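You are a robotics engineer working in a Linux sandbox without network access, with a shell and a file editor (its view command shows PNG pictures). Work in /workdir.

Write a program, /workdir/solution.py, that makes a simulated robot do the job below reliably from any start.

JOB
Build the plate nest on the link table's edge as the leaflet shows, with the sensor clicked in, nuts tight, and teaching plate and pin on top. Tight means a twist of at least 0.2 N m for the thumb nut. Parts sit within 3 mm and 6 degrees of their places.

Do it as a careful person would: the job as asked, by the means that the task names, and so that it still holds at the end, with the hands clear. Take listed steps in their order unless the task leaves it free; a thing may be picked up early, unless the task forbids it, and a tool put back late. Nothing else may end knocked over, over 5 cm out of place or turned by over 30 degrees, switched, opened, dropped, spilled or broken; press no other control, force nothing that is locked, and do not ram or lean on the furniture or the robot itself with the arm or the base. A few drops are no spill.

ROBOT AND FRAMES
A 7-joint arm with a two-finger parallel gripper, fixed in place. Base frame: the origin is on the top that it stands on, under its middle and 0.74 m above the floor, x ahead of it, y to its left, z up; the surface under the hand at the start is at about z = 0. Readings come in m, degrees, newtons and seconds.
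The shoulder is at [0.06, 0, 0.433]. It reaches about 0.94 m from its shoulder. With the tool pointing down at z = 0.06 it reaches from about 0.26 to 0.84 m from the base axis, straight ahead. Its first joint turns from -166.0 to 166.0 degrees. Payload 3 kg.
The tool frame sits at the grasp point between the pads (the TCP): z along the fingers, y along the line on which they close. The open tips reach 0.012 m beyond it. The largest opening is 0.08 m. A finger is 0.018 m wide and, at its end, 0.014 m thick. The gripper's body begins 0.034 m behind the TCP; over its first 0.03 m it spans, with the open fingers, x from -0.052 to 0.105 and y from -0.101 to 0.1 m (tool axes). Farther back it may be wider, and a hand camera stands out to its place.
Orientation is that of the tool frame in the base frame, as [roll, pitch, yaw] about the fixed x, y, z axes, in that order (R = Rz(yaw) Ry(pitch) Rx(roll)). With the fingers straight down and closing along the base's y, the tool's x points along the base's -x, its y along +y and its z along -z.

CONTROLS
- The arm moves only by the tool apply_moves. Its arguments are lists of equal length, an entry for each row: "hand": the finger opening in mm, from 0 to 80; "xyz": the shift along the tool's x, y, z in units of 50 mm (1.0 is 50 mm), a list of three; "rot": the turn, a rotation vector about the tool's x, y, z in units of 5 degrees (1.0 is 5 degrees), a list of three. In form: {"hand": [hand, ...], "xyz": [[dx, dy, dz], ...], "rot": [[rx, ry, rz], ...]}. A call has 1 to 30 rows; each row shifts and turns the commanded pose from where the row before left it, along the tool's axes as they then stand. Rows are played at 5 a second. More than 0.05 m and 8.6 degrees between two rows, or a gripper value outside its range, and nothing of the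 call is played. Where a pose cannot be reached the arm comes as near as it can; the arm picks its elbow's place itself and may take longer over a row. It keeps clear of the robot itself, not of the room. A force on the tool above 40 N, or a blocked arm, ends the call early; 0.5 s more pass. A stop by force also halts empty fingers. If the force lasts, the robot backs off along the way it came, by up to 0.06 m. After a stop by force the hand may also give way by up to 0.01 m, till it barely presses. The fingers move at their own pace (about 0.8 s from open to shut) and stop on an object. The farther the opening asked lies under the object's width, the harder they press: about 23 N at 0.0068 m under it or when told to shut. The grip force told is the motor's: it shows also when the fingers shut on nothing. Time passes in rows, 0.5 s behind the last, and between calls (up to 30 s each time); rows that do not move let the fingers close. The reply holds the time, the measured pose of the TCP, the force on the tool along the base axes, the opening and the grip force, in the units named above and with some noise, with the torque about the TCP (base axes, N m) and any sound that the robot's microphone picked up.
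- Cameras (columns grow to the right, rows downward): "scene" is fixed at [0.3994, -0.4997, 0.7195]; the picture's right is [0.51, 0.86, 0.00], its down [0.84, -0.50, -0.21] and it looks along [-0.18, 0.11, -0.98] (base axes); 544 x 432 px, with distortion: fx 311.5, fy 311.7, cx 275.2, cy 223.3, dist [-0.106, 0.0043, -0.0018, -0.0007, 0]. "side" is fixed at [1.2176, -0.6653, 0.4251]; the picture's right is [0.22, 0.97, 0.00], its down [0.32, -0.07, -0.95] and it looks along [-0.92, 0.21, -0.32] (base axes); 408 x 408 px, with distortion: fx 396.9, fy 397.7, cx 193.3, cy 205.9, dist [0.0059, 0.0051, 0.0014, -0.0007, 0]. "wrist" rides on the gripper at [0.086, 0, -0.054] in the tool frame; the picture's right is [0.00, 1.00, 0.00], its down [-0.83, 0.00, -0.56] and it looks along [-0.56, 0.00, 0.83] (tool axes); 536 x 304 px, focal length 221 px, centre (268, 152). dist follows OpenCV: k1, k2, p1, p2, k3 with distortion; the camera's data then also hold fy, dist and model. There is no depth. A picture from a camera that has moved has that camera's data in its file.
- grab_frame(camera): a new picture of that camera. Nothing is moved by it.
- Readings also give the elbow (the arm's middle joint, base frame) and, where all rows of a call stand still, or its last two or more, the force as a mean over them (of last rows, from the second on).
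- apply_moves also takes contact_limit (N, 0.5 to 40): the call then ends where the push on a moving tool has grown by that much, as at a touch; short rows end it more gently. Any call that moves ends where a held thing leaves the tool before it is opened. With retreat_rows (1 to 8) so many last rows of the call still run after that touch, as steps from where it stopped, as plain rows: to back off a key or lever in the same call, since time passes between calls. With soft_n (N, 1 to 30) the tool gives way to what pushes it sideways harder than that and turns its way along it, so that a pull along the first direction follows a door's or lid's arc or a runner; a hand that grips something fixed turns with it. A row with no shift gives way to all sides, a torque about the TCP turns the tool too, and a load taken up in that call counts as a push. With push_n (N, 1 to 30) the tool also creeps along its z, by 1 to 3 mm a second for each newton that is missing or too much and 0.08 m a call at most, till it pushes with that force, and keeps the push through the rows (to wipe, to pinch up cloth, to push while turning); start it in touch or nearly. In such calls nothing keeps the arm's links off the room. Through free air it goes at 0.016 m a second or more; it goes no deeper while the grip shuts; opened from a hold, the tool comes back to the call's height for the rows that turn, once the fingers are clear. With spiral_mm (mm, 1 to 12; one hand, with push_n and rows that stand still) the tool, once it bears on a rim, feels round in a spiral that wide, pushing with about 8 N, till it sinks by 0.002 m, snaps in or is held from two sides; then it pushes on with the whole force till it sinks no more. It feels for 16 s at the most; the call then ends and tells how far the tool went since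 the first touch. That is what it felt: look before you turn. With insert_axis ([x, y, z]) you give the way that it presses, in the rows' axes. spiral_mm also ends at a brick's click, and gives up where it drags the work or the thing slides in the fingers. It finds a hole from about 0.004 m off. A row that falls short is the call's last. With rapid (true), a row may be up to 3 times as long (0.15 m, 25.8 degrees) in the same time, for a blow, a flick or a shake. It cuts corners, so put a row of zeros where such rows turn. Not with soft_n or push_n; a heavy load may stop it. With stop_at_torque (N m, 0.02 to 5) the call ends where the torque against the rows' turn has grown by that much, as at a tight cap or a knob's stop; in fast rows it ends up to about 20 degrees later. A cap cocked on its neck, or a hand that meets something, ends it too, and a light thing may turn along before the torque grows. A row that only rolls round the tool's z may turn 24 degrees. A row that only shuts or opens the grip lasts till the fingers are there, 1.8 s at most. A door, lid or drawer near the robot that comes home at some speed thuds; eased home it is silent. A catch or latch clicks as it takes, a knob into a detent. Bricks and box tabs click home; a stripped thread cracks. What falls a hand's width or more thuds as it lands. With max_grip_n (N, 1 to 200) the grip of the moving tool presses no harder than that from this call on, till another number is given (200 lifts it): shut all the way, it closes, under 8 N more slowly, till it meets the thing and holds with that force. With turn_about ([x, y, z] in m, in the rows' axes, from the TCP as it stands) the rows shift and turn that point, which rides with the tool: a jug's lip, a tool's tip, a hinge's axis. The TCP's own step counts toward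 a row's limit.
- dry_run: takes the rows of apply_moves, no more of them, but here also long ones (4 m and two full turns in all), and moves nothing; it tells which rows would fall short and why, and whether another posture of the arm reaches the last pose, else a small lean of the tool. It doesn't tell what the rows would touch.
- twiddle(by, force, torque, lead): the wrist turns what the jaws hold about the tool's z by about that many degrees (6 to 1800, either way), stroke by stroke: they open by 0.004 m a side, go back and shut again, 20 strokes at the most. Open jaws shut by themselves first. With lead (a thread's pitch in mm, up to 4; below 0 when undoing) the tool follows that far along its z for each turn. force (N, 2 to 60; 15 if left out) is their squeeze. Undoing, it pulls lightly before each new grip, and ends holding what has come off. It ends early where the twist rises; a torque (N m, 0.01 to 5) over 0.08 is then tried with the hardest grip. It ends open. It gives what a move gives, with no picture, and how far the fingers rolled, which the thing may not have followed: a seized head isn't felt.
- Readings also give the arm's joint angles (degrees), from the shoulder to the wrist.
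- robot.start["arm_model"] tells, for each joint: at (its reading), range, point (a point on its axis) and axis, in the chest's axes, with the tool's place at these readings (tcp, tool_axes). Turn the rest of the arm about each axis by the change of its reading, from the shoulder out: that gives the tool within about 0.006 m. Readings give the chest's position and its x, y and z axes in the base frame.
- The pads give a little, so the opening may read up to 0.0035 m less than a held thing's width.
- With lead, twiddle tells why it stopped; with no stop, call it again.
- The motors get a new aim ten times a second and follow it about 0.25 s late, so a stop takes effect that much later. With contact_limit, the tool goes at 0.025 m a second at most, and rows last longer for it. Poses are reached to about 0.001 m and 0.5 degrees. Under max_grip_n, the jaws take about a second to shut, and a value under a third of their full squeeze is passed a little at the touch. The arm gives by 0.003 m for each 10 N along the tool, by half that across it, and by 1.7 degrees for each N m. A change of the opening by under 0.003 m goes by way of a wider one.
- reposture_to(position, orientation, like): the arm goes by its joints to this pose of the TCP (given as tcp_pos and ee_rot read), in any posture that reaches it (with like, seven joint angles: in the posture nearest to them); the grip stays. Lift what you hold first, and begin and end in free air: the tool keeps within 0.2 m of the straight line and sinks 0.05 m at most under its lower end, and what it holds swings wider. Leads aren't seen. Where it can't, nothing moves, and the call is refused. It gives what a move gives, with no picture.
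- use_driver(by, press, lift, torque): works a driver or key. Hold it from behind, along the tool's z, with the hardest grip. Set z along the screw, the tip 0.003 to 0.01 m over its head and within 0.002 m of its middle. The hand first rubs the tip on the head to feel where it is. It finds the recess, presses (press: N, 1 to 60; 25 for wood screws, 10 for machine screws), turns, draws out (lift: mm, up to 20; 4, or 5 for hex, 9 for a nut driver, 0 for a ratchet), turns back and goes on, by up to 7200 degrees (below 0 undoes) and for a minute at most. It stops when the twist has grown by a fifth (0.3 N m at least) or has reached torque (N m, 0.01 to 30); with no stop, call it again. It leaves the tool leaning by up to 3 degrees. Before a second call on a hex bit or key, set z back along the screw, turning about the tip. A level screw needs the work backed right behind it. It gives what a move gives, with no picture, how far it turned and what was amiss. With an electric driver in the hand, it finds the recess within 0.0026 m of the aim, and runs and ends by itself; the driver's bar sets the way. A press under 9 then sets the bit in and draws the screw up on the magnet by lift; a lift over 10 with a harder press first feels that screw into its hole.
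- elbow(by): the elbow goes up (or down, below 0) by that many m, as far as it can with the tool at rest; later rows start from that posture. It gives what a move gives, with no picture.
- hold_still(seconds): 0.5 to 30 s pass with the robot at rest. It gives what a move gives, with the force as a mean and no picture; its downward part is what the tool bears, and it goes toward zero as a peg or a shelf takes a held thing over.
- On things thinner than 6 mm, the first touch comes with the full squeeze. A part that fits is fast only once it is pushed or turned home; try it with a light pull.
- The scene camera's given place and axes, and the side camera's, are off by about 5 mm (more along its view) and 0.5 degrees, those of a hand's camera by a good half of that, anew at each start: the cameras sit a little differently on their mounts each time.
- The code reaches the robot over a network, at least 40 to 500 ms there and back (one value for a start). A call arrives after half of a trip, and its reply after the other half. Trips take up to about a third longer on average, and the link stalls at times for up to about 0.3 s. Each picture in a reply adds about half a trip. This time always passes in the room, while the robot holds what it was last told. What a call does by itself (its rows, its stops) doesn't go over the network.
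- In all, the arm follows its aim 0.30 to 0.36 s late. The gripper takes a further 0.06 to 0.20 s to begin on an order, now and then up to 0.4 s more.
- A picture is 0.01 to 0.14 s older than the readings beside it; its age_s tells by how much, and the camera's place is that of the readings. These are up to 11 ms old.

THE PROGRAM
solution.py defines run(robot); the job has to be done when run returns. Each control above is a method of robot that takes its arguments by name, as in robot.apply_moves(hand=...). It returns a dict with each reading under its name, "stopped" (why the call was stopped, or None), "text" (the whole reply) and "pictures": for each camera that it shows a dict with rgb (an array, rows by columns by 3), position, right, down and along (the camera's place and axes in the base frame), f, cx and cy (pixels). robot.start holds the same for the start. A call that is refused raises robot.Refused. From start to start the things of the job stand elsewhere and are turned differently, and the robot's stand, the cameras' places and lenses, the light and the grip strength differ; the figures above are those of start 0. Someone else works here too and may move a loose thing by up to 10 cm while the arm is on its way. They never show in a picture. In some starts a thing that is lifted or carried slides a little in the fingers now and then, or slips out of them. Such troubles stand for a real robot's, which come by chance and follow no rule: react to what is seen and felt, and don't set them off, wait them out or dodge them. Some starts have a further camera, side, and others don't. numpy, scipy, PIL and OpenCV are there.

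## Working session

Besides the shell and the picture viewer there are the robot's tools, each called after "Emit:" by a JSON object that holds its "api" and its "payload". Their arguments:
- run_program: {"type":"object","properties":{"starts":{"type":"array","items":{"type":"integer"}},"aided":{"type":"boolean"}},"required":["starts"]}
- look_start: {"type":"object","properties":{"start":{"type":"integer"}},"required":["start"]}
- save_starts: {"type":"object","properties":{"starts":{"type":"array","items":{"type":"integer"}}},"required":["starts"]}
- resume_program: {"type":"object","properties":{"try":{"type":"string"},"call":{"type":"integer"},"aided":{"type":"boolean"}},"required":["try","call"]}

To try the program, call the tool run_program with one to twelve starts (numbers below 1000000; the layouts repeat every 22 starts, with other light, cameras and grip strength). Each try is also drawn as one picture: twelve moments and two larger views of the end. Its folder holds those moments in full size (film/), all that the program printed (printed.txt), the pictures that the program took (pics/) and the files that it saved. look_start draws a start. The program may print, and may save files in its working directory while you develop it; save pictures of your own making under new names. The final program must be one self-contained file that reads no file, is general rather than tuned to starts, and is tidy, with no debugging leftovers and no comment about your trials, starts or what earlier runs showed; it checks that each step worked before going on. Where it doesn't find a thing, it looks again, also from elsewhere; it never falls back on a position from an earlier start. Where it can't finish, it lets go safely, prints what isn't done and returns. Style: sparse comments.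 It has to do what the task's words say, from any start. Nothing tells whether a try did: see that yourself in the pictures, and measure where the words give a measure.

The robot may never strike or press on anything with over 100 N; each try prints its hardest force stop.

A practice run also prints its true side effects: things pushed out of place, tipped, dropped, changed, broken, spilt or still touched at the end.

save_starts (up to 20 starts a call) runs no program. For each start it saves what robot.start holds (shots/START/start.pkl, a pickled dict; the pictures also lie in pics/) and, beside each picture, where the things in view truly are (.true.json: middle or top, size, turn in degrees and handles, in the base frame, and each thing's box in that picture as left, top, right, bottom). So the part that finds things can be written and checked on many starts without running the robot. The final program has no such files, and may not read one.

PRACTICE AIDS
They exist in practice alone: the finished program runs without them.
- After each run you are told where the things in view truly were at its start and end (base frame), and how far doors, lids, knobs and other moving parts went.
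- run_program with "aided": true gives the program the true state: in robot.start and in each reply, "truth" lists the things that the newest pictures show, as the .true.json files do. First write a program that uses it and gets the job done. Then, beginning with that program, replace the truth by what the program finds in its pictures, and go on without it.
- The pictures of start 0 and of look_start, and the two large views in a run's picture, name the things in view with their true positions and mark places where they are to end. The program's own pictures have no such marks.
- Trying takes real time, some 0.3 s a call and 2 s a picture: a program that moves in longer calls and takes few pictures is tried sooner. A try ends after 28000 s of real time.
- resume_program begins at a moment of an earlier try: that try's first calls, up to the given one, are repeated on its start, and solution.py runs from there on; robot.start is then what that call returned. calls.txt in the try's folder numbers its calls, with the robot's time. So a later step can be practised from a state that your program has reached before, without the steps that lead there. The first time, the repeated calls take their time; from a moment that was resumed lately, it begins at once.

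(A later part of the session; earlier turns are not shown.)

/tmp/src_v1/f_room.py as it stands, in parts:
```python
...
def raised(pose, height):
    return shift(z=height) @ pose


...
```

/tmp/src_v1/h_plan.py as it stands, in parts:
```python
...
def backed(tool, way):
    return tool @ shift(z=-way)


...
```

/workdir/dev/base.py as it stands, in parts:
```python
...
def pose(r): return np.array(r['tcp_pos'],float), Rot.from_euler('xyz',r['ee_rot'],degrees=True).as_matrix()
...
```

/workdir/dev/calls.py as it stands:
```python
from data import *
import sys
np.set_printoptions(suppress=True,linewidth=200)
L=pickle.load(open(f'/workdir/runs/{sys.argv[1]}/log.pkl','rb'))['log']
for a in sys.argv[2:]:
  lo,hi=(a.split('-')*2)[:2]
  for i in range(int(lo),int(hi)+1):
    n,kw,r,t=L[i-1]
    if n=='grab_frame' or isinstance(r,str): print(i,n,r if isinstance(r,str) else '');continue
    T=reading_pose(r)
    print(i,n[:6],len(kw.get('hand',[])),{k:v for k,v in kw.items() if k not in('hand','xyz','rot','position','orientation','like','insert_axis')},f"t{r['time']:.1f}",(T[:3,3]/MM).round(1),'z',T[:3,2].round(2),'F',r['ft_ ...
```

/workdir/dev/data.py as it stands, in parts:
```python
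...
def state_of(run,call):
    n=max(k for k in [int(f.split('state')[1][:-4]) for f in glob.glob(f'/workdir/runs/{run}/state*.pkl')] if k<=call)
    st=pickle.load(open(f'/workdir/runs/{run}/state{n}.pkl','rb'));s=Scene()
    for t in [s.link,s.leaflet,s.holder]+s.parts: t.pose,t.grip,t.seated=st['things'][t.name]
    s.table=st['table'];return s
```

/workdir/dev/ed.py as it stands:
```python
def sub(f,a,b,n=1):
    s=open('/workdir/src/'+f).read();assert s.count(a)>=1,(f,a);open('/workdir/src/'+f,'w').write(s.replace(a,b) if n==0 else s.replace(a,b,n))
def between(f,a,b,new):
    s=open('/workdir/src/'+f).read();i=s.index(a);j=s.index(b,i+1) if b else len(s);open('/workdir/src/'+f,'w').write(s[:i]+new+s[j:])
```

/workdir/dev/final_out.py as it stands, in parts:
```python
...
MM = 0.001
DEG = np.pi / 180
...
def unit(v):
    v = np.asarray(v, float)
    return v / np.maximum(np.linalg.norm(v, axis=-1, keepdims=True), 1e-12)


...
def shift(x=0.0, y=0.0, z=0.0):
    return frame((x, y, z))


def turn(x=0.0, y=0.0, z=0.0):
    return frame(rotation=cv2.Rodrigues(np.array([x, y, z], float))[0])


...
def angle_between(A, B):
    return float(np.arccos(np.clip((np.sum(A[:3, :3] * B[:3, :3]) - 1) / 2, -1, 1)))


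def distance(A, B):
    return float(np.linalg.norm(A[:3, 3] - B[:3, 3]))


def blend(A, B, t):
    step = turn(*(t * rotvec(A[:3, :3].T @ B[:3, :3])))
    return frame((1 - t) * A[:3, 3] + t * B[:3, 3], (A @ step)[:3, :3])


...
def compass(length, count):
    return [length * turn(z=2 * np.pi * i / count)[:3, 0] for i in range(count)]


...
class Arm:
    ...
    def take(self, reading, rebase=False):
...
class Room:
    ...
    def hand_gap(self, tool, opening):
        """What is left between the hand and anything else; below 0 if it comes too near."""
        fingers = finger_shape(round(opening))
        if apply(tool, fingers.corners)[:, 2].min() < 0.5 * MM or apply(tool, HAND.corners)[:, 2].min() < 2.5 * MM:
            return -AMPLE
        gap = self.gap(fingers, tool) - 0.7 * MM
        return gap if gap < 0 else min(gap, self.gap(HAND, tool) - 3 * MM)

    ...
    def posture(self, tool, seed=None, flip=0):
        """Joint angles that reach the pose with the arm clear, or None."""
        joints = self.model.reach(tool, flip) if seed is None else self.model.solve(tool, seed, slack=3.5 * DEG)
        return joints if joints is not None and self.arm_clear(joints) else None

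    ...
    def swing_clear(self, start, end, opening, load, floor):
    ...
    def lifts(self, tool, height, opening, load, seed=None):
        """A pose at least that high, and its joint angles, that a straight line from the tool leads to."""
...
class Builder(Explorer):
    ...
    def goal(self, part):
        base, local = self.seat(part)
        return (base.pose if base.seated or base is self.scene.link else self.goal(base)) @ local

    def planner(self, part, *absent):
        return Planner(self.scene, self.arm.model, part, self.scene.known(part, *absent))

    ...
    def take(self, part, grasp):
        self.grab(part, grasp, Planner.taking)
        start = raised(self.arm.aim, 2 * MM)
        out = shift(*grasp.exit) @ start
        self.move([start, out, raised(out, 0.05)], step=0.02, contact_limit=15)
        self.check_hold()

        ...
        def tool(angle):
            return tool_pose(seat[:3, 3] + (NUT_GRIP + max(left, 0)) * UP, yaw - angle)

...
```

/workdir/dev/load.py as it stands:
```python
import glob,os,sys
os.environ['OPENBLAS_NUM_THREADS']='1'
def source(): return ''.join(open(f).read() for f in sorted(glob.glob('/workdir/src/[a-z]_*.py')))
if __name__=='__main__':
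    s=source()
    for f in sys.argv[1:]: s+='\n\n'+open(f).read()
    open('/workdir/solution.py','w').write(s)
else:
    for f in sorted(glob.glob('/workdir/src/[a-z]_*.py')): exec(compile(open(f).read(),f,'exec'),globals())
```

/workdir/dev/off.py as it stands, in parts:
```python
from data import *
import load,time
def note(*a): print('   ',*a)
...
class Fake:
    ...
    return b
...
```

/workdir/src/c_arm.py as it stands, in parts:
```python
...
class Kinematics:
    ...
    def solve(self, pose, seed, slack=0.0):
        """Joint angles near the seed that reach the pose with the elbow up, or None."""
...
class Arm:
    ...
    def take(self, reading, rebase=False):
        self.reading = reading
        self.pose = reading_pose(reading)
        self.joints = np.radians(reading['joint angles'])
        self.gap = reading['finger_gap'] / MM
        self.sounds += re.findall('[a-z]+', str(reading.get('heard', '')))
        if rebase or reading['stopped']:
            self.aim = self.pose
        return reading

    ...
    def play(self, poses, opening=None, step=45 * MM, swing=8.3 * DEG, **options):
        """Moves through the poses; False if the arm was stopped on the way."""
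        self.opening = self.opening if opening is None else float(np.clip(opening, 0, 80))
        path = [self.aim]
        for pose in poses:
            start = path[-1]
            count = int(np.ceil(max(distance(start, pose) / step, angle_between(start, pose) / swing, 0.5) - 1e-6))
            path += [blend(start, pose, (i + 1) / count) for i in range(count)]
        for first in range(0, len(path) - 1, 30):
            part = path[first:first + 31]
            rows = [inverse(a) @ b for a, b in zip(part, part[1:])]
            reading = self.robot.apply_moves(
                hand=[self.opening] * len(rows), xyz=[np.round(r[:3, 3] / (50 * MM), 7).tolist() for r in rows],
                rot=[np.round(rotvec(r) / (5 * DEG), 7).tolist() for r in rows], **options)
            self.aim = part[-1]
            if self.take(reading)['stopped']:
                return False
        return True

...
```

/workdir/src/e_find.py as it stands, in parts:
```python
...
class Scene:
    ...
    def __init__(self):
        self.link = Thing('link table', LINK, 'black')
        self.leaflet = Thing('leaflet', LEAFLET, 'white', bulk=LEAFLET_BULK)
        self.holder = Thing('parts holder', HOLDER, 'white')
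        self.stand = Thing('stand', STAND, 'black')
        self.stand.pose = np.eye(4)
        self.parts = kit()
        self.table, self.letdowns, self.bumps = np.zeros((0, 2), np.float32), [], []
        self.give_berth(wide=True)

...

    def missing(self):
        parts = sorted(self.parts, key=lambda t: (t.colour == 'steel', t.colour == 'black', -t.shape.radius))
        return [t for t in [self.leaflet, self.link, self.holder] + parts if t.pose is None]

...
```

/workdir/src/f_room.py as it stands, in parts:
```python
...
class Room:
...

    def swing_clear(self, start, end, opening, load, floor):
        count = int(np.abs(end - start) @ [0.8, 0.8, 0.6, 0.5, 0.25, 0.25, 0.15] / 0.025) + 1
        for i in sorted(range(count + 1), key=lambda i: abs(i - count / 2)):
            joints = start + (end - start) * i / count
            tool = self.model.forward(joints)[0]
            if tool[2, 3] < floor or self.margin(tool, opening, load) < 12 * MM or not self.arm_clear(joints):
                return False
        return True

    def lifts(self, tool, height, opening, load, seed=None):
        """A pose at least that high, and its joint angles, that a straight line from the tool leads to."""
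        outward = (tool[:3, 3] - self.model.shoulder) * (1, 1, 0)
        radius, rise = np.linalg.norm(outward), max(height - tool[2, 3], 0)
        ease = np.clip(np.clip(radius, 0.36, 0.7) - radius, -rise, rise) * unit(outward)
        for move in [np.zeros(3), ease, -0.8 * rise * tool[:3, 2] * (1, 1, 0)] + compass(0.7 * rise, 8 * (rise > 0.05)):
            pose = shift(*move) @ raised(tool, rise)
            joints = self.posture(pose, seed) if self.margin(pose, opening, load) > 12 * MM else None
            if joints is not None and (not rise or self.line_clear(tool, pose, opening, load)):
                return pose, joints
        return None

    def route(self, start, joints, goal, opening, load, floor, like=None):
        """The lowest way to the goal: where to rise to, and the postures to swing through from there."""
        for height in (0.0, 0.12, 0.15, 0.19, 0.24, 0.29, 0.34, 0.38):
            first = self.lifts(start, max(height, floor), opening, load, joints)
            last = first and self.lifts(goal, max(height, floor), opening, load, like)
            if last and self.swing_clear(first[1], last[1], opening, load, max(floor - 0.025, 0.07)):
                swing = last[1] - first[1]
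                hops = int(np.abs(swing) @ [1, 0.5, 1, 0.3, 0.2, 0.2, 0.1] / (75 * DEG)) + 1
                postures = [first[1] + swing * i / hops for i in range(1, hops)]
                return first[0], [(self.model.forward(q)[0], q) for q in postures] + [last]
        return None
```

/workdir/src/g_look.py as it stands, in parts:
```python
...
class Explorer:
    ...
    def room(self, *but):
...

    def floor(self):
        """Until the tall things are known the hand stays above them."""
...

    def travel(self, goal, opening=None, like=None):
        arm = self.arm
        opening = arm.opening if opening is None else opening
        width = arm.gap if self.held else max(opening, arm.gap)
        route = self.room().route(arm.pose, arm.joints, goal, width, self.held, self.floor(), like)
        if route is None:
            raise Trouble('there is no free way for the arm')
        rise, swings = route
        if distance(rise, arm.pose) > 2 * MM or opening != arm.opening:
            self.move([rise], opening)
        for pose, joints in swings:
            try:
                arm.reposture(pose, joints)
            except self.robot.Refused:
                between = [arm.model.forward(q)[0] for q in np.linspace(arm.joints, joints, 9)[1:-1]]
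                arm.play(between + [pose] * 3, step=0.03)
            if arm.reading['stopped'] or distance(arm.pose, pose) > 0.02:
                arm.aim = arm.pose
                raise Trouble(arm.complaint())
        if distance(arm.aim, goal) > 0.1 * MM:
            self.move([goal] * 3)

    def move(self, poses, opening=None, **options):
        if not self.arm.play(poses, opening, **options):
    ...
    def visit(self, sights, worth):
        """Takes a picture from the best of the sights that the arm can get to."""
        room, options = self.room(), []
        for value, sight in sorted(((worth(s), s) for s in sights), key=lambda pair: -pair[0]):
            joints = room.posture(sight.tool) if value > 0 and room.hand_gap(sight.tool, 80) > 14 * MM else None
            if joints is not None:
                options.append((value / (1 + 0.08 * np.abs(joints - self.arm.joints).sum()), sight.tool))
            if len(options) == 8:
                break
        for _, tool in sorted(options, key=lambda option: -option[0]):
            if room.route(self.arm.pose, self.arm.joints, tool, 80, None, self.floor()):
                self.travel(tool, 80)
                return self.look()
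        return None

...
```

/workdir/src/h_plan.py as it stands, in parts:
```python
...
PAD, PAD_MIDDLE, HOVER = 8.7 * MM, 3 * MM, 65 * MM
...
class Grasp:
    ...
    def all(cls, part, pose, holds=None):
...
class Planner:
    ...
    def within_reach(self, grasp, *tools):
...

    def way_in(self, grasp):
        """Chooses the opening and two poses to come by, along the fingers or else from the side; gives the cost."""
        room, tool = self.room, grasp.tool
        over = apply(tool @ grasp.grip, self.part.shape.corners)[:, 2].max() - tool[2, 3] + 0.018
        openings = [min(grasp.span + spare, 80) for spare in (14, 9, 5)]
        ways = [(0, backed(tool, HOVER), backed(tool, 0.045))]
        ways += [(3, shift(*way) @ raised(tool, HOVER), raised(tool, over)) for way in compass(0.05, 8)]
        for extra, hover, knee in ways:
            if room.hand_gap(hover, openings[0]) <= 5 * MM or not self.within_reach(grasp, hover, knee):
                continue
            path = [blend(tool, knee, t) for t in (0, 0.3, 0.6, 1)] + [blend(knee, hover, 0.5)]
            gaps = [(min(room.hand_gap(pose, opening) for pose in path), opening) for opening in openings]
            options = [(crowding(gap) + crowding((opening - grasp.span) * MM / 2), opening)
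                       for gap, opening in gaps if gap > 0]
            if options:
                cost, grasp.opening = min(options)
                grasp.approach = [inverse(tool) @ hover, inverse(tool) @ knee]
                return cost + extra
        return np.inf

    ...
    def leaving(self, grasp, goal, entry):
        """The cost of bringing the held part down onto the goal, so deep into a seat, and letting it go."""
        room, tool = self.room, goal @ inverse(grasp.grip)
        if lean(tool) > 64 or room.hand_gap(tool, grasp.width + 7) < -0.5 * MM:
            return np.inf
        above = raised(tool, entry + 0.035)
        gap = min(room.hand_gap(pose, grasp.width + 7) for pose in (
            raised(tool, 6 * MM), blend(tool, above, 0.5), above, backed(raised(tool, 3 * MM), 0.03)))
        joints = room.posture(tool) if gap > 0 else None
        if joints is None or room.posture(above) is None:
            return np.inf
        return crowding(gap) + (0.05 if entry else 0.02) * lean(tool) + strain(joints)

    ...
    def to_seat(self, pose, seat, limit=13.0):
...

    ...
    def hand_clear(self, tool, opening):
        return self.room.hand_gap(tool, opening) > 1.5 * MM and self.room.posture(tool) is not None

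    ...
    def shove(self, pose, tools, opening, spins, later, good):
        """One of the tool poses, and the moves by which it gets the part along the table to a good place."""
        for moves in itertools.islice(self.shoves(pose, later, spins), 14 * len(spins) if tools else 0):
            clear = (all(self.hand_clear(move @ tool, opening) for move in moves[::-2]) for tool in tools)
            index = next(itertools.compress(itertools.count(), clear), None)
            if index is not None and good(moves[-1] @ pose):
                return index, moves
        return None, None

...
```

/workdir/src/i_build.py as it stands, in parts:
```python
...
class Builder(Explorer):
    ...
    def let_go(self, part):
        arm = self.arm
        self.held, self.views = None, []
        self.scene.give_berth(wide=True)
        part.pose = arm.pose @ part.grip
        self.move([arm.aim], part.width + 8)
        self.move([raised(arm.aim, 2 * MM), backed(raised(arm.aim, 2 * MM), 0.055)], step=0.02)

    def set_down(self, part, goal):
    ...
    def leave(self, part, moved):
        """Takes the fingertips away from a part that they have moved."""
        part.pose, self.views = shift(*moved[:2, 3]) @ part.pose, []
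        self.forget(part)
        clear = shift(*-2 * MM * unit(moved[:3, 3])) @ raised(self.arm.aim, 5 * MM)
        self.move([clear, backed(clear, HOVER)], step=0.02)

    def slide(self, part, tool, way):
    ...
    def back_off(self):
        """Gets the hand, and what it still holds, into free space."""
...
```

```bash
cd /workdir && python3 - <<'E'
exec(open('/workdir/dev/ed.py').read())
sub('e_find.py',"self.table, self.letdowns, self.bumps = np.zeros((0, 2), np.float32), [], []","self.table, self.letdowns, self.bumps, self.dead_ends = np.zeros((0, 2), np.float32), [], [], []")
sub('e_find.py',"    def missing(self):\n",'''    def cut_off(self, tool):
        """Whether the arm, from where it is, found no way to such a pose."""
        return any(distance(tool, end) < 0.02 and angle_between(tool, end) < 8 * DEG for end in self.dead_ends)

    def missing(self):
''')
sub('g_look.py',"        if route is None:\n            raise","        self.scene.dead_ends = [] if route else self.scene.dead_ends + [goal]\n        if route is None:\n            raise")
sub('h_plan.py',"""            if room.hand_gap(hover, openings[0]) <= 5 * MM or not self.within_reach(grasp, hover, knee):
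""","""            if room.hand_gap(hover, openings[0]) <= 5 * MM or self.scene.cut_off(hover) \\
                    or not self.within_reach(grasp, hover, knee):
""")
sub('h_plan.py',"if joints is None or room.posture(above) is None:","if joints is None or room.posture(above) is None or self.scene.cut_off(above):")
sub('h_plan.py',"        return self.room.hand_gap(tool, opening) > 1.5 * MM and self.room.posture(tool) is not None","        free = self.room.hand_gap(tool, opening) > 1.5 * MM and not self.scene.cut_off(tool)\n        return free and self.room.posture(tool) is not None")
E
python3 dev/load.py dev/resume.py dev/x_132.py dev/rec.py
```

```text
(no output)
```

Emit:
{"api": "resume_program", "payload": {"try": "030_start132", "call": 28}}

```text
start 132: the program ran to its end; ended at 268 s after 95 calls; force stops 1, the hardest at 40 N; side effects: none; picture: runs/034_start132/film.png
truly, at the start (base frame, m): height spacer middle [0.059, -0.31, 0.009], turned -179.0 degrees; nest deck middle [0.035, -0.192, 0.005], turned -176.0 degrees; corner guide middle [0.68, -0.52, 0.022], turned -105.0 degrees; corner guide middle [0.622, -0.535, 0.022], turned -26.0 degrees; corner guide middle [0.426, -0.524, 0.022], turned -104.0 degrees; corner guide middle [0.471, -0.556, 0.022], turned -5.0 degrees; teaching plate middle [0.542, -0.298, 0.015], turned -16.0 degrees; teaching pin middle [0.398, -0.444, 0.025], turned -105.0 degrees; plate sensor middle [0.727, -0.307, 0.018], turned 177.0 degrees; thumb nut middle [0.203, -0.487, 0.009], turned 57.0 degrees; thumb nut middle [0.366, -0.393, 0.009], turned -44.0 degrees; leaflet middle [0.368, -0.11, 0.133], turned -2.0 degrees
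truly, at the end (base frame, m): height spacer middle [0.3, -0.35, 0.061], turned 180.0 degrees; nest deck middle [-0.041, -0.313, 0.005], turned -163.0 degrees; corner guide middle [0.68, -0.52, 0.022], turned -105.0 degrees; corner guide middle [0.622, -0.535, 0.022], turned -26.0 degrees; corner guide middle [0.426, -0.524, 0.022], turned -104.0 degrees; corner guide middle [0.471, -0.556, 0.022], turned -5.0 degrees; teaching plate middle [0.542, -0.298, 0.015], turned -16.0 degrees; teaching pin middle [0.398, -0.444, 0.025], turned -105.0 degrees; plate sensor middle [0.3, -0.35, 0.063], turned -152.0 degrees; thumb nut middle [0.203, -0.487, 0.009], turned 57.0 degrees; thumb nut middle [0.3, -0.52, 0.009], turned 60.0 degrees
Trying again: the deck is not where it was.
Trying again: there is no free way for the arm.
Trying again: there is no free way for the arm.
Trying again: there is no free way for the arm.
Trying again: there is no free way for the arm.
Trying again: there is no free way for the arm.
Trying again: there is no free way for the arm.
Trying again: there is no free way for the arm.
Trying again: there is no free way for the arm.
Trying again: there is no free way for the arm.
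Trying again: there is no free way for the arm.
Trying again: there is no free way for the arm.
Trying again: there is no free way for the arm.
Trying again: there is no free way for the arm.
Trying again: there is no free way for the arm.
Trying again: there is no free way for the arm.
Trying again: there is no free way for the arm.
Trying again: there is no free way for the arm.
Trying again: there is no free way for the arm.
Trying again: there is no free way for the arm.
Trying again: there is no free way for the arm.
Trying again: there is no free way for the arm.
Trying again: there is no free way for the arm.
Trying again: there is no free way for the arm.
Trying again: there is no free way for the arm.
Trying again: there is no free way for the arm.
Trying again: there is no free way for the arm.
Trying again: there is no free way for the arm.
Stop the deck could not be fitted
cpu 38 real 191 calls 95
```

```bash
cd /workdir && sed -e 's/np.float64//g' runs/034*/notes.txt | cut -c1-200 | grep -v "nut\|sensor\|spacer\|grip  " | head -60; python3 dev/calls.py 034_start132 80-95 | cut -c1-250
```

```text
[3] deck e0.67 c0.64 px895 at [  52.5 -141.2   -0. ] up1.00
[5] deck e0.72 c0.68 px1365 at [  52.5 -141.3   -0. ] up1.00
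[5] OUT deck inf None None
[5] NUDGE deck slide (24, array([-150., -125.,    0.]))
[8] hover deck e0.68 c0.69 px1070 at [  52.2 -141.1   -0. ] up1.00 1 [-0.3  0.2 -0. ]
[11] STOP apply_moves stopped in row 6: the force on the tool changed by as much as was asked; the commanded pose now lies on the row's line, as far along as the 
[12] STOP apply_moves stopped in row 15: the force on the tool passed its limit at 40 N (the readings are from after the stop); the commanded pose is now the meas
[12] slid [-25.6 -21.3   1.4] [-150. -125.    0.]
[20] gap 25.9 21.2
[27] STOP apply_moves stopped in row 7: the force on the tool changed by as much as was asked; the commanded pose now lies on the row's line, as far along as the 
[27] down [ 0.1 -0.7  0.1]
[33] deck e0.71 c0.78 px972 at [  30.1 -157.8   -0. ] up1.00
[35] deck e0.76 c0.76 px1717 at [  30.3 -157.8   -0.4] up1.00
[42] gap 15.5 21.0
[48] base link table e0.68 c0.80 px1409 at [ 300.5 -349.7   -0.5] up1.00 [ 0.5  0.1 -0.5]
[50] STOP apply_moves stopped in row 4: it sank and bears again, or is held from two sides; the commanded pose is now the measured one
[50] press [ 0.6 -0.3  0.6] ['snap']
[59] gap 43.8 21.5
[63] grip SLID e0.13 [0.7, 0.0, -0.4, 0.1, 0.2, 0.0] e0.73 [0.9, 0.1, 5.1, -0.0, 1.4, -0.1] e0.74 [0.9, 0.1, 5.1, -0.0, 1.4, -0.1]
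[63] base link table e0.66 c0.85 px851 at [ 300.1 -349.6   -1.3] up1.00 [ 0.1  0.3 -1.2]
[65] base link table e0.72 c0.84 px850 at [ 300.4 -350.    -1.1] up1.00 [ 0.5 -0.1 -1. ]
[67] STOP apply_moves stopped in row 4: it sank and bears again, or is held from two sides; the commanded pose is now the measured one
[67] press [-0.8  0.6  0.2] []
[70] PLAN deck inf None
[70] OUT deck inf None ('drag', ((-56.7, -40, 5), ((1.0), (-1.8369701987210297e-16), (0.0)), -10, 0, 0), [-62.5, -187.5, 0.0, 0.0, 0.0, 0.0])
[76] hover deck e0.00 c0.00 px0 at [  22.3 -157.8   -0.4] up1.00 1 [-8.  0.  0.]
[76] TROUBLE the deck is not where it was
[76] deck None
[81] deck e0.77 c0.80 px1074 at [  30.5 -157.3   -0.8] up1.00
[83] deck e0.75 c0.78 px1762 at [  30.2 -157.6   -0. ] up1.00
[83] PLAN deck inf None
[83] OUT deck inf None ('drag', ((-56.7, -40, 5), ((1.0), (-1.8369701987210297e-16), (0.0)), -10, 0, 0), [-62.5, -187.5, 0.0, 0.0, 0.0, 0.0])
[87] hover deck e0.67 c0.71 px1261 at [  30.1 -157.9   -0. ] up1.00 1 [-0.1 -0.3 -0. ]
[89] at deck e0.64 c0.62 px2476 at [  30.2 -157.5   -0.4] up1.00 [ 0.1  0.4 -0.4] arm [ 3.5  3.4 -1. ]
[90] gap 33.6 20.9
[91] dragged 27.2 [-0.9, 0.7, -0.5]
[94] hover deck e0.71 c0.71 px1050 at [ -41.3 -313.5   -0. ] up1.00 1 [-9.2 26.3 -0.1]
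[94] PLAN deck 0.6 ((0, 0, 0), 0.0)
[94] TROUBLE there is no free way for the arm
[94] PLAN deck 0.6 ((0, 0, 0), 0.0)
[94] TROUBLE there is no free way for the arm
[94] PLAN deck 1.5 ((10, 0, 0), 0.0)
[94] TROUBLE there is no free way for the arm
[94] PLAN deck 1.6 ((10, 0, 0), 0.0)
[94] TROUBLE there is no free way for the arm
[94] PLAN deck 1.7 ((-10, 0, 0), 0.0)
[94] TROUBLE there is no free way for the arm
[94] PLAN deck 1.8 ((-10, 0, 0), 0.0)
[94] TROUBLE there is no free way for the arm
[94] PLAN deck 2.1 ((0, -20, 0), 0.0)
[94] TROUBLE there is no free way for the arm
[94] PLAN deck 2.1 ((0, 20, 0), 0.0)
[94] TROUBLE there is no free way for the arm
[94] PLAN deck 2.2 ((0, 20, 0), 0.0)
[94] TROUBLE there is no free way for the arm
[94] PLAN deck 2.5 ((20, 0, 0), 0.0)
[94] TROUBLE there is no free way for the arm
[94] PLAN deck 2.8 ((-20, 0, 0), 0.0)
[94] TROUBLE there is no free way for the arm
[94] PLAN deck 3.0 ((10, -20, 0), 0.0)
80 apply_ 8 {} t219.7 [ -67.3 -268.9  152.6] z [ 0.09  0.49 -0.87] F [-0.5, 0.6, 0.6] T [0.0, 0.01, 0.0] gap 79.4  
81 grab_frame 
82 repost 0 {} t222.6 [  19.4 -218.3  197.7] z [ 0.08  0.49 -0.87] F [0.9, -0.1, -0.8] T [0.01, -0.01, 0.01] gap 79.4  
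83 grab_frame 
84 apply_ 1 {} t225.6 [  19.3 -218.4  197.7] z [ 0.09  0.49 -0.87] F [0.5, 0.6, -0.1] T [0.0, -0.01, -0.01] gap 50.5  
85 repost 0 {} t227.8 [  52.9 -257.3  128.1] z [ 0.31  0.25 -0.92] F [-1.0, -0.1, -0.6] T [0.02, 0.02, -0.01] gap 50.5  
86 repost 0 {} t230.1 [ -22.4 -213.5   80. ] z [-0.01  0.17 -0.99] F [-0.1, -0.4, -0.2] T [0.02, 0.02, 0.03] gap 50.5  
87 grab_frame 
88 apply_ 3 {'contact_limit': 6} t234.3 [ -26.3 -206.6   16. ] z [-0.01  0.17 -0.98] F [0.2, 0.1, -0.6] T [0.01, -0.02, 0.02] gap 50.5  
89 grab_frame 
90 apply_ 2 {} t236.6 [ -26.1 -206.7   16. ] z [-0.01  0.17 -0.98] F [-0.1, -1.8, 0.9] T [0.03, -0.02, -0.07] gap 33.6  
91 apply_ 10 {} t239.5 [ -85.2 -389.    16.6] z [-0.01  0.17 -0.98] F [-0.9, 0.7, -0.5] T [0.02, -0.03, -0.04] gap 27.2  
92 apply_ 1 {} t241.0 [ -85.1 -389.1   16.8] z [-0.01  0.17 -0.99] F [-0.1, 0.3, 0.9] T [0.02, -0.04, -0.03] gap 44.4  
93 apply_ 4 {} t242.8 [ -84.3 -398.3   71.9] z [-0.01  0.17 -0.99] F [0.5, -0.6, 0.4] T [0.0, 0.0, -0.01] gap 44.4  
94 grab_frame 
95 apply_ 3 {} t268.2 [ -84.4 -401.2  130.8] z [-0.01  0.17 -0.99] F [-0.1, 0.2, 0.4] T [0.0, 0.0, -0.01] gap 44.4  
```

```bash
cd /workdir && python3 dev/calls.py 034_start132 70-80 | cut -c1-250; cat > dev/t38.py <<'E'
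from off import *
run='034_start132'
L=pickle.load(open(f'/workdir/runs/{run}/log.pkl','rb'))
L0=pickle.load(open(f'/workdir/runs/030_start132/log.pkl','rb'))
b=Builder(Fake(L0['start']));b.scene=state_of(run,94);b.named={p.name:p for p in b.scene.parts}
m=b.arm.model
print(np.degrees(m.low),np.degrees(m.high))
for i in list(range(5,14))+list(range(68,95)):
    n,kw,r,_=L['log'][i]
    if n!='grab_frame': print(i+1,n,r['joint angles'] if isinstance(r,dict) else r[:200],np.round(kw.get('like',0)))
b.arm.take(L['log'][92][2],rebase=True)
p=b.named['deck']
g=b.planner(p).to_seat(p.pose,b.goal(p)).grasp;h=g.tool@g.approach[0]
room=b.room()
for z in (0,.12,.15,.19,.24,.29,.34,.38):
    a=room.lifts(b.arm.pose,z,64,None,b.arm.joints);c=room.lifts(h,z,64,None,g.like)
    print(z,a and np.degrees(a[1]).round(),c and np.degrees(c[1]).round(),a and c and room.swing_clear(a[1],c[1],64,None,.07))
E
python3 dev/t38.py
```

```text
70 grab_frame 
71 apply_ 6 {} t199.8 [ 292.1 -348.5  381.8] z [ 0.04 -0.01 -1.  ] F [0.1, 0.6, -0.2] T [0.0, -0.01, -0.03] gap 50.5  
72 repost 0 {} t202.4 [  49.7 -355.   394.7] z [-0.04  0.01 -1.  ] F [0.2, 0.6, 0.0] T [0.03, -0.01, -0.01] gap 50.5  
73 repost 0 {} t204.9 [-119.1 -232.2  394.3] z [-0.07  0.09 -0.99] F [-0.3, 0.0, -0.2] T [0.0, 0.02, 0.02] gap 50.5  
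74 repost 0 {} t207.4 [-170.2  -64.4  380.1] z [-0.02  0.17 -0.99] F [0.4, -0.4, -0.5] T [-0.01, 0.0, 0.01] gap 50.5  
75 apply_ 11 {} t208.6 [-163.9  -74.1  364.5] z [-0.02  0.17 -0.99] F [0.8, -0.8, 1.3] T [0.02, 0.01, 0.01] gap 50.5  
76 grab_frame 
77 apply_ 9 {} t212.1 [-306.5   66.1  664.2] z [-0.02  0.17 -0.99] F [0.3, 0.1, 0.5] T [-0.01, 0.01, 0.04] gap 79.4  
78 repost 0 {} t214.5 [-140.5 -169.5  389.7] z [ 0.09  0.31 -0.95] F [0.5, -0.5, 0.6] T [-0.02, 0.03, -0.02] gap 79.4  
79 repost 0 {} t217.1 [ -70.4 -268.5  379.8] z [ 0.09  0.49 -0.87] F [-1.0, 0.8, 0.5] T [0.04, 0.02, 0.01] gap 79.4  
80 apply_ 8 {} t219.7 [ -67.3 -268.9  152.6] z [ 0.09  0.49 -0.87] F [-0.5, 0.6, 0.6] T [0.0, 0.01, 0.0] gap 79.4  
[-160.  -95. -160.   33. -160.  -29. -205.] [160.   95.  160.  172.5 160.  175.  115. ]
6 apply_moves [-94.1, -10.1, -2.5, 170.9, 1.8, 49.2, 1.9] 0
7 reposture_to [-109.2, 20.7, 0.3, 165.9, -12.0, 17.8, -176.7] [-108.   21.   -0.  166.  -12.   17. -177.]
9 apply_moves [-109.1, 20.6, 0.3, 165.9, -12.0, 17.8, -176.6] 0
10 apply_moves [-105.3, 35.3, -4.5, 164.1, -15.1, 4.8, -174.2] 0
11 apply_moves [-105.2, 36.5, -4.4, 163.4, -15.2, 4.3, -173.9] 0
12 apply_moves [-108.6, 35.6, -4.6, 159.7, -16.3, 8.9, -176.2] 0
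13 apply_moves [-112.7, 20.2, 0.6, 162.5, -13.6, 21.6, -178.4] 0
14 apply_moves [-112.6, 20.4, 0.5, 162.5, -13.7, 21.4, -178.3] 0
69 apply_moves [-60.5, 21.1, 3.8, 150.6, 2.1, 6.9, -58.9] 0
71 apply_moves [-59.7, -19.5, 2.8, 147.6, 3.3, 50.5, -58.9] 0
72 reposture_to [-91.5, -32.0, 0.9, 155.4, -2.4, 57.1, -0.8] [-91. -32.   0. 155.  -3.  57.  -0.]
73 reposture_to [-119.4, -45.2, -4.7, 163.6, -10.7, 63.9, 59.4] [-121.  -45.   -3.  164.  -10.   64.   59.]
74 reposture_to [-149.9, -58.3, -8.0, 171.7, -16.9, 70.7, 117.8] [-150.  -58.   -7.  172.  -16.   70.  118.]
75 apply_moves [-150.0, -57.4, -5.5, 173.8, -15.0, 68.0, 118.7] 0
77 apply_moves [-146.1, -36.5, -24.5, 114.9, -24.3, 99.8, 95.3] 0
78 reposture_to [-128.4, -40.0, -5.0, 159.2, -11.5, 77.9, 55.3] [-131.  -40.   -3.  159.  -10.   78.   54.]
79 reposture_to [-107.4, -21.4, -4.3, 146.6, -7.2, 84.4, -8.6] [-112.  -21.   -0.  147.   -6.   84.  -10.]
80 apply_moves [-109.1, 11.7, -3.4, 153.5, -8.1, 44.6, -5.4] 0
82 reposture_to [-101.8, -6.7, 1.5, 167.5, -0.2, 49.2, -0.3] [-100.   -7.   -0.  167.   -0.   49.   -0.]
84 apply_moves [-101.8, -6.6, 1.4, 167.4, -0.1, 49.3, -0.3] 0
85 reposture_to [-86.8, 10.4, -6.1, 165.0, 43.0, 27.4, 47.1] [-88.  11.  -5. 165.  43.  27.  47.]
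86 reposture_to [-72.2, 27.8, -13.7, 162.4, 85.6, 6.6, 94.6] [-74.  28. -12. 162.  85.   6.  95.]
88 apply_moves [-71.7, 44.6, -14.0, 150.6, 111.7, 11.3, 70.0] 0
90 apply_moves [-71.8, 44.6, -13.9, 150.6, 111.6, 11.3, 70.1] 0
91 apply_moves [-67.0, 50.4, -29.8, 132.1, 62.1, 25.2, 114.6] 0
92 apply_moves [-67.0, 50.3, -29.8, 132.1, 62.2, 25.1, 114.6] 0
93 apply_moves [-56.4, 45.5, -41.4, 135.7, 59.1, 32.5, 117.5] 0
95 apply_moves [-42.5, 43.8, -57.1, 138.8, 57.6, 41.9, 118.5] 0
0 [-56.  45. -41. 136.  59.  32. 118.] [-108.   27.    0.  162.    0.   -8. -125.] False
0.12 None [-108.   16.    0.  165.   -0.   -1. -125.] None
0.15 None [-108.    9.    0.  167.   -0.    5. -125.] None
0.19 None [-108.   -2.    0.  168.   -0.   13. -125.] None
0.24 None [-108.  -14.    0.  169.   -0.   25. -125.] None
0.29 None [-108.  -24.   -0.  167.   -0.   37. -125.] None
0.34 None [-108.  -32.   -0.  164.   -0.   48. -125.] None
0.38 None [-108.  -37.   -0.  161.   -0.   56. -125.] None
```

```bash
cd /workdir && cat > dev/t39.py <<'E'
import pickle,glob,re,collections
L=pickle.load(open('/workdir/runs/034_start132/log.pkl','rb'))
r=L['log'][74][2];print(r.keys());print(r['text']);print(repr(r['stopped']))
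C=collections.Counter()
for f in sorted(glob.glob('/workdir/runs/0[23]*/log.pkl')):
    L=pickle.load(open(f,'rb'))
    for i,(n,kw,r,_) in enumerate(L['log']):
        if n=='apply_moves' and isinstance(r,dict) and not r['stopped']:
            t=re.sub(r'[-\d.]+','#',r['text'].split('\n')[0])
            C[t]+=1
            if 'short' in r['text'] or 'reach' in r['text']: print(f[14:27],i+1,len(kw['hand']),r['text'].split('\n')[0][:260])
for t,c in C.most_common(20): print(c,t[:250])
E
python3 dev/t39.py 2>&1 | cut -c1-400 | head -120
```

```text
dict_keys(['stopped', 'text', 'time', 'tcp_pos', 'ee_rot', 'ft_force', 'wrist_torque', 'finger_gap', 'finger_force', 'joint angles', 'elbow', 'out of reach, approached as far as the arm can', "joints allow a turn about the tool's z of", 'chest position', 'chest axes', 'stops so far', 'pictures'])
time: 208.6
tcp_pos: [-0.1639, -0.0741, 0.3645]
ee_rot: [179.8, 9.9, -85.4]
ft_force: [0.8, -0.8, 1.3]
wrist_torque: [0.02, 0.01, 0.01]
finger_gap: 0.0505
finger_force: 0.0
joint angles: [-150.0, -57.4, -5.5, 173.8, -15.0, 68.0, 118.7]
elbow: [0.2495, 0.1179, 0.6706]
out of reach, approached as far as the arm can: row 1 (row 1: joint 4, 7 at its end (1 is at the shoulder); short by 0.022 m and 0.0 degrees)
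joints allow a turn about the tool's z of: [0.0, -290.0]
chest position: [0.0001, -0.0, 0.4329]
chest axes: [[1.0, 0.0, 0.0], [0.0, 1.0, 0.0], [0.0, 0.0, 1.0]]
stops so far: 1, the hardest at 40 N
None
024_start105/ 422 3 time: 930.2
027_start105/ 176 4 time: 452.4
029_start123/ 313 4 time: 715.3
034_start132/ 75 11 time: 208.6
8144 time: #
```

```bash
cd /workdir && cat > dev/t39.py <<'E'
import pickle,glob,re,collections
C=collections.Counter()
for f in sorted(glob.glob('/workdir/runs/0[123]*/log.pkl')):
    L=pickle.load(open(f,'rb'))
    for i,(n,kw,r,*_) in enumerate(L['log']):
        if isinstance(r,dict):
            for k in r:
                C[k]+=1
                if k.startswith('out of'): print(f[14:27],i+1,n,len(kw.get('hand',[])),r['stopped'],r[k])
print(C)
E
python3 dev/t39.py 2>&1 | cut -c1-1400 | head -60; python3 dev/calls.py 029_start123 311-317 | cut -c1-200;python3 dev/calls.py 027_start105 174-180 | cut -c1-200
```

```text
018_start31/l 331 apply_moves 4 None row 3 (row 3: the arm is stretched; short by 0.011 m and 0.0 degrees)
019_start39/l 361 apply_moves 3 None row 2 (row 2: the arm would meet the robot's body; short by 0.004 m and 0.0 degrees)
024_start105/ 422 apply_moves 3 None row 2 (row 2: the arm would meet the robot's body; short by 0.009 m and 0.0 degrees)
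027_start105/ 176 apply_moves 4 None row 3 (row 3: the arm is stretched; short by 0.004 m and 0.0 degrees)
029_start123/ 313 apply_moves 4 None row 3 (row 3: the arm is stretched; short by 0.017 m and 0.0 degrees)
034_start132/ 75 apply_moves 11 None row 1 (row 1: joint 4, 7 at its end (1 is at the shoulder); short by 0.022 m and 0.0 degrees)
Counter({'stopped': 21437, 'text': 21437, 'pictures': 21437, 'time': 17230, 'tcp_pos': 17230, 'ee_rot': 17230, 'ft_force': 17230, 'wrist_torque': 17230, 'finger_gap': 17230, 'finger_force': 17230, 'joint angles': 17230, 'elbow': 17230, 'chest position': 17230, 'chest axes': 17230, "joints allow a turn about the tool's z of": 13780, 'mean force': 5540, 'taken': 4205, 'truth': 616, 'the tool went since the first touch': 615, 'stops so far': 591, 'stopped in row 4': 532, 'stopped in row 3': 130, 'heard': 85, 'stopped in row 2': 83, 'stopped in row 7': 76, 'stopped in row 8': 51, 'stopped in row 6': 38, 'stopped in row 5': 31, 'stopped in row 27': 9, 'fingers rolled': 7, 'strokes': 7, 'out of reach, approached as far as the arm can': 6, 'stopped in row 13': 5, 'stopped in row 12': 4, 'stopped in row 1': 4, 'stopped in row 10': 3, 'stopped in row 15': 2, 'every row is in reach': 2, 'stopped in row 24': 1, 'stopped in row 14': 1, 'stopped in row 9': 1, 'stopped in row 26': 1, 'stopped in row 20': 1})
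311 apply_ 8 {'contact_limit': 2.5} t711.9 [ 480.5 -406.9   29.2] z [-0.    0.88 -0.47] F [1.8, 0.3, 0.3] T [0.02, -0.03, 0.01] gap 21.8  stopped in row 8: the force on the tool changed by as much a
312 apply_ 1 {} t713.6 [ 480.  -406.6   29.2] z [-0.    0.88 -0.47] F [0.3, -0.4, -0.6] T [-0.01, 0.0, 0.0] gap 29.7  
313 apply_ 4 {} t715.3 [ 479.4 -423.6   40.8] z [-0.    0.88 -0.47] F [0.1, 0.1, 0.1] T [0.02, -0.02, 0.03] gap 29.7  
314 apply_ 2 {} t717.1 [ 477.5 -391.4  103.6] z [-0.    0.88 -0.47] F [0.3, -0.5, 0.9] T [-0.01, -0.04, 0.01] gap 36.0  
315 repost 0 {} t719.2 [ 482.6 -428.4   84.2] z [-0.1   0.49 -0.87] F [1.2, 0.2, -0.2] T [-0.02, 0.02, -0.01] gap 36.0  
316 repost 0 {} t721.3 [ 480.3 -399.7  120. ] z [-0. -0. -1.] F [0.4, -0.6, 0.4] T [-0.03, -0.04, 0.04] gap 36.0  
317 apply_ 3 {} t722.9 [ 479.6 -399.7   92. ] z [-0.  0. -1.] F [-1.7, -0.7, 0.3] T [0.03, 0.0, -0.05] gap 36.0  
174 apply_ 12 {'contact_limit': 2.5} t450.0 [ 603.9 -320.2   24.1] z [-0.65  0.   -0.76] F [0.0, -0.3, -2.9] T [0.03, -0.01, 0.02] gap 27.0  stopped in row 12: the force on the tool changed by as much
175 apply_ 1 {} t451.1 [ 604.  -320.2   24.1] z [-0.65 -0.   -0.76] F [0.2, 0.3, 0.3] T [-0.02, 0.01, -0.02] gap 35.9  
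176 apply_ 4 {} t452.4 [ 624.6 -319.4   52. ] z [-0.65  0.   -0.76] F [-0.3, 0.1, -0.5] T [-0.02, -0.01, 0.02] gap 35.9  
177 apply_ 2 {} t454.0 [ 609.2 -319.1  103.9] z [-0.65 -0.   -0.76] F [-0.3, -0.8, 0.2] T [-0.02, 0.0, -0.01] gap 80.0  
178 repost 0 {} t456.0 [ 581.9 -295.1  169.5] z [-0.38 -0.01 -0.92] F [-0.6, 0.2, -0.1] T [-0.01, -0.01, 0.0] gap 80.0  
179 repost 0 {} t458.3 [ 449.9 -213.8  207.3] z [-0.08 -0.03 -1.  ] F [-0.1, -0.2, -0.5] T [0.0, 0.01, 0.01] gap 80.0  
180 grab_frame 
```

```bash
cd /workdir && python3 dev/calls.py 019_start39 358-366 | cut -c1-200;python3 dev/calls.py 024_start105 419-427 | cut -c1-200; grep -E "^\[(41[0-9]|42[0-9]|43[0-9])\]" runs/024_start105/notes.txt | cut -c1-170; grep -E "^\[(35[0-9]|36[0-9])\]" runs/019_start39/notes.txt | cut -c1-170
```

```text
358 repost 0 {} t1028.1 [235.5 -60.7 149.9] z [-0.48  0.14 -0.87] F [0.0, 0.1, 0.1] T [0.03, -0.01, 0.03] gap 41.7  
359 apply_ 4 {} t1030.0 [236.1 -60.5  81.2] z [-0.48  0.14 -0.87] F [0.0, 0.5, 0.7] T [-0.02, 0.0, 0.0] gap 41.7  
360 grab_frame 
361 apply_ 3 {'contact_limit': 6} t1035.1 [207.2 -54.4  27.3] z [-0.48  0.14 -0.87] F [-0.7, -0.3, 0.8] T [0.01, 0.01, -0.02] gap 41.7  
362 grab_frame 
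363 apply_ 2 {} t1037.8 [207.1 -54.4  27.3] z [-0.48  0.14 -0.87] F [-0.2, 0.2, 0.3] T [0.04, -0.15, 0.08] gap 27.0  
364 apply_ 7 {} t1040.3 [247.2 -29.9  77.4] z [-0.48  0.14 -0.87] F [-0.5, -0.6, -2.8] T [-0.01, -0.02, 0.02] gap 26.7  
365 apply_ 3 {} t1042.1 [249.6 -32.  191.5] z [-0.48  0.14 -0.87] F [0.2, 0.2, -2.5] T [0.05, 0.01, 0.0] gap 26.7  
366 repost 0 {} t1045.3 [ 424.5 -136.9  189.5] z [-0.01 -0.5  -0.87] F [0.3, -0.3, -2.3] T [0.0, -0.01, 0.02] gap 26.7  
419 repost 0 {} t924.6 [234.9 -60.7 149.9] z [-0.48  0.13 -0.87] F [0.0, 0.7, -0.8] T [0.0, -0.01, 0.0] gap 41.8  
420 apply_ 4 {} t926.1 [234.3 -60.9  78.8] z [-0.48  0.13 -0.87] F [0.3, -0.3, 0.9] T [0.01, 0.02, 0.01] gap 41.8  
421 grab_frame 
422 apply_ 3 {'contact_limit': 6} t930.2 [208.8 -52.8  32.2] z [-0.48  0.13 -0.87] F [0.0, -0.2, 0.5] T [0.0, 0.03, 0.0] gap 41.8  
423 grab_frame 
424 apply_ 2 {} t932.0 [208.8 -52.9  32.3] z [-0.48  0.13 -0.87] F [0.0, -0.1, -0.6] T [0.1, 0.0, -0.05] gap 27.0  
425 apply_ 7 {} t934.3 [251.2 -30.5  82.6] z [-0.48  0.13 -0.87] F [-0.1, 0.3, -2.9] T [-0.02, 0.01, 0.02] gap 27.0  
426 apply_ 3 {} t935.8 [256.1 -32.5 197.8] z [-0.48  0.13 -0.87] F [-0.1, -0.2, -2.7] T [-0.02, -0.03, -0.01] gap 27.0  
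427 repost 0 {} t938.5 [ 424.5 -135.5  189.8] z [-0.   -0.5  -0.87] F [-0.4, -0.1, -2.3] T [0.0, 0.0, 0.0] gap 27.0  
[412] grip  e0.41 [0.1, -0.2, 0.1, 0.2, -0.3, 0.2] e0.28 [-0.2, -0.2, 1.3, -0.0, 1.0, 0.5] e0.38 [-0.8, -0.2, 0.4, 0.1, -0.6, 0.2]
[412] base deck e0.59 c0.00 px1038 at [ 424.1 -140.9   69.5] up1.00 [-0.3  0.7 -0.3]
[414] STOP apply_moves stopped in row 4: it sank and bears again, or is held from two sides; the commanded pose is now the measured one
[414] press [-0.8 -0.1  0.6] []
[417] seat third black guide e0.57 c0.97 px354 at [ 496.1 -156.4   67.1] up1.00 [-0.1  0.2 -0.6] 0.5 proud e0.26 [0.1 0.3 3. ]
[417] PLAN plate 5.3 ((30, 0, 0), 0.0)
[421] hover plate e0.71 c0.97 px777 at [202.9 -52.2  -0. ] up1.00 1 [ 0.5 -0.3 -0. ]
[423] at plate e0.74 c0.99 px1629 at [203.1 -52.2  -0.7] up1.00 [ 0.1 -0.  -0.7] arm [ 0.2  1.  -9. ]
[424] gap 27.0 21.9
[429] grip  e0.77 [-0.0, -0.1, -0.1, -0.0, -0.7, -0.5] e0.73 [-0.2, -0.1, 0.2, -0.1, -0.6, -0.5] e0.77 [-0.0, -0.1, -0.1, -0.0, -0.8, -0.5]
[429] base deck e0.38 c0.00 px64 at [ 424.4 -141.3   69.8] up1.00 [-0.   0.3  0.1]
[431] press [-1.1 -0.5 -1. ] []
[434] seat plate e0.70 c0.97 px758 at [ 423.6 -141.3  100.4] up1.00 [-0.8  0.2 -0.5] 0.5 proud e0.55 [-0.3  0.1  1.2]
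[434] PLAN pin 0.6 ((0, 0, 0), 0.0)
[438] hover pin e0.33 c0.66 px140 at [270.9 245.4   0. ] up1.00 1 [ 1.1  1.  -0. ]
[351] grip  e0.46 [0.0, -0.2, -0.0, -0.0, -0.5, 0.4] e0.24 [-0.2, -0.2, 1.6, 0.1, 0.3, 0.9] e0.46 [-1.4, -0.2, 0.6, 0.1, 0.0, 0.6]
[351] base deck e0.62 c0.03 px1006 at [ 424.4 -141.5   69.7] up1.00 [ 0.1 -0.  -0.1]
[353] STOP apply_moves stopped in row 4: it sank and bears again, or is held from two sides; the commanded pose is now the measured one
[353] press [-0.6 -0.1  0.2] []
[356] seat third black guide e0.51 c0.97 px349 at [ 496.1 -156.7   67.2] up1.00 [-0.  -0.1 -0.5] 0.8 proud e0.27 [-0.1  0.2  2.6]
[356] PLAN plate 4.9 ((30, 0), 0.0)
[360] hover plate e0.77 c0.97 px757 at [202.9 -52.4  -0. ] up1.00 [-0.4 -1.1 -0. ]
[362] at plate e0.71 c0.99 px1644 at [ 2.03e+02 -5.21e+01 -1.00e-01] up1.00 [ 0.2  0.2 -0.1] arm [-1.3 -0.8 -4.2]
[363] gap 27.0 28.1
[368] grip  e0.74 [-0.3, 0.0, 0.2, -0.1, -0.5, -0.3] e0.71 [-0.5, 0.0, 0.4, -0.1, -0.6, -0.3] e0.74 [-0.4, 0.0, 0.2, -0.0, -0.6, -0.3]
[368] base deck e0.34 c0.00 px54 at [ 424.2 -141.9   69.8] up1.00 [-0.1 -0.5 -0. ]
```

```bash
cd /workdir && python3 - <<'E'
exec(open('/workdir/dev/ed.py').read())
sub('c_arm.py',"        if rebase or reading['stopped']:\n","        if rebase or reading['stopped'] or 'out of reach' in reading['text']:\n")
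sub('c_arm.py','False if the arm was stopped on the way."""','False if the arm was stopped on the way or fell well short."""')
sub('c_arm.py',"            if self.take(reading)['stopped']:\n","            if self.take(reading)['stopped'] or distance(self.aim, part[-1]) > 10 * MM:\n")
sub('g_look.py',"        self.scene.dead_ends = [] if route else self.scene.dead_ends + [goal]\n","        self.scene.dead_ends.append(goal)\n")
sub('g_look.py',"            self.move([goal] * 3)\n","            self.move([goal] * 3)\n        self.scene.dead_ends.clear()\n")
sub('g_look.py',"            if room.route(self.arm.pose, self.arm.joints, tool, 80, None, self.floor()):","            if not self.scene.cut_off(tool) and room.route(arm.pose, arm.joints, tool, 80, None, self.floor()):")
sub('g_look.py',"        room, options = self.room(), []\n","        arm, room, options = self.arm, self.room(), []\n")
sub('g_look.py',"np.abs(joints - self.arm.joints).sum()","np.abs(joints - arm.joints).sum()")
sub('e_find.py','"""Whether the arm, from where it is, found no way to such a pose."""','"""Whether the arm has just failed to get to such a pose."""')
sub('i_build.py',"        self.move([raised(arm.aim, 2 * MM), backed(raised(arm.aim, 2 * MM), 0.055)], step=0.02)\n",'''        self.retreat(raised(arm.aim, 2 * MM), 0.055)

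    def retreat(self, clear, length):
        if not self.arm.play([clear, backed(clear, length)], step=0.02):
            self.back_off()
''')
sub('i_build.py',"""        clear = shift(*-2 * MM * unit(moved[:3, 3])) @ raised(self.arm.aim, 5 * MM)
        self.move([clear, backed(clear, HOVER)], step=0.02)
""","""        self.retreat(shift(*-2 * MM * unit(moved[:3, 3])) @ raised(self.arm.aim, 5 * MM), HOVER)
""")
sub('h_plan.py',"for move in moves[::-2]) for tool in tools)","for move in checks) for tool in tools)")
sub('h_plan.py',"            clear = (all(self.hand_clear(move @ tool","            checks = moves[::-2] + [np.eye(4)]\n            clear = (all(self.hand_clear(move @ tool")
sub('f_room.py','''        for move in [np.zeros(3), ease, -0.8 * rise * tool[:3, 2] * (1, 1, 0)] + compass(0.7 * rise, 8 * (rise > 0.05)):
            pose = shift(*move) @ raised(tool, rise)
''','''        moves = [np.zeros(3), ease, -0.8 * rise * tool[:3, 2] * (1, 1, 0)] + compass(0.7 * rise, 8 * (rise > 0.05))
        rolls = (0, 20, -20) if seed is not None and rise > 0.03 else (0,)
        for roll, move in itertools.product(rolls, moves):
            pose = shift(*move) @ raised(tool, rise) @ turn(z=roll * DEG)
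''')
sub('f_room.py','''    def swing_clear(self''','''    def can_follow(self, joints, start, end):
        """Whether the arm can keep to a straight line from this posture on."""
        count = int(distance(start, end) / 0.06) + 1
        for i in range(1, count + 1):
            joints = self.model.solve(blend(start, end, i / count), joints, slack=3.5 * DEG)
            if joints is None:
                return False
        return True

    def swing_clear(self''')
sub('f_room.py','''            if last and self.swing_clear(first[1], last[1], opening, load, max(floor - 0.025, 0.07)):
''','''            if last and self.can_follow(last[1], last[0], goal) \\
                    and self.swing_clear(first[1], last[1], opening, load, max(floor - 0.025, 0.07)):
''')
E
python3 dev/t38.py | tail -8; cat dev/fake.py | head -80; grep -l "fake" dev/t*.py
```

```text
0 [-56.  45. -41. 136.  59.  32. 118.] [-108.   27.    0.  162.    0.   -8. -125.] False
0.12 [-59.  33. -42. 141.  42.  30. 108.] [-108.   16.    0.  165.   -0.   -1. -125.] True
0.15 [-60.  26. -43. 143.  29.  31. 117.] [-108.    9.    0.  167.   -0.    5. -125.] True
0.19 [-72.  21. -44. 139.  17.  36. 116.] [-108.   -2.    0.  168.   -0.   13. -125.] True
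0.24 None [-108.  -14.    0.  169.   -0.   25. -125.] None
0.29 None [-108.  -24.   -0.  167.   -0.   37. -125.] None
0.34 [-84.   7. -45. 125.  -2.  57. 118.] [-108.  -32.   -0.  164.   -0.   48. -125.] True
0.38 [-86.   7. -45. 119.  -2.  63. 115.] [-108.  -37.   -0.  161.   -0.   56. -125.] True
"""kinematic stand-in that returns stored pictures: only to catch crashes"""
import sys;sys.path.insert(0,'dev')
import pickle,numpy as np
ns={};exec(compile(open('solution.py').read(),'solution.py','exec'),ns)
class R:
    class Refused(Exception):pass
    def __init__(s,start):
        s.start=start;s.T=ns['reading_pose'](start);s.K=ns['Kinematics'](start);s.q=np.radians(start['joint angles']);s.gap=80;s.n=0
    def rd(s):
        s.n+=1
        if s.n>12: raise SystemExit
        return {'stopped':None,'tcp_pos':s.T[:3,3],'ee_rot':ns['Rotation'].from_matrix(s.T[:3,:3]).as_euler('xyz',degrees=True),'joint angles':np.degrees(s.q),'finger_gap':s.gap/1e3}
    def apply_moves(s,hand,xyz,rot,**k):
        for a,b in zip(xyz,rot): s.T=s.T@ns['twist'](np.r_[np.array(a)*.05,np.radians(b)*5])
        s.q=s.K.reach(s.T);print('moves',len(hand),s.T[:3,3].round(3));return s.rd()
    def reposture_to(s,position,orientation,like):
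        s.T=ns['reading_pose'](dict(tcp_pos=position,ee_rot=orientation));s.q=np.radians(like);print('rep',np.round(position,3),np.round(like));return s.rd()
    def grab_frame(s,camera): return s.start
import os;st=pickle.load(open(f'shots/{sys.argv[1]}/start.pkl','rb'));os.chdir('/tmp');ns['run'](R(st))
```

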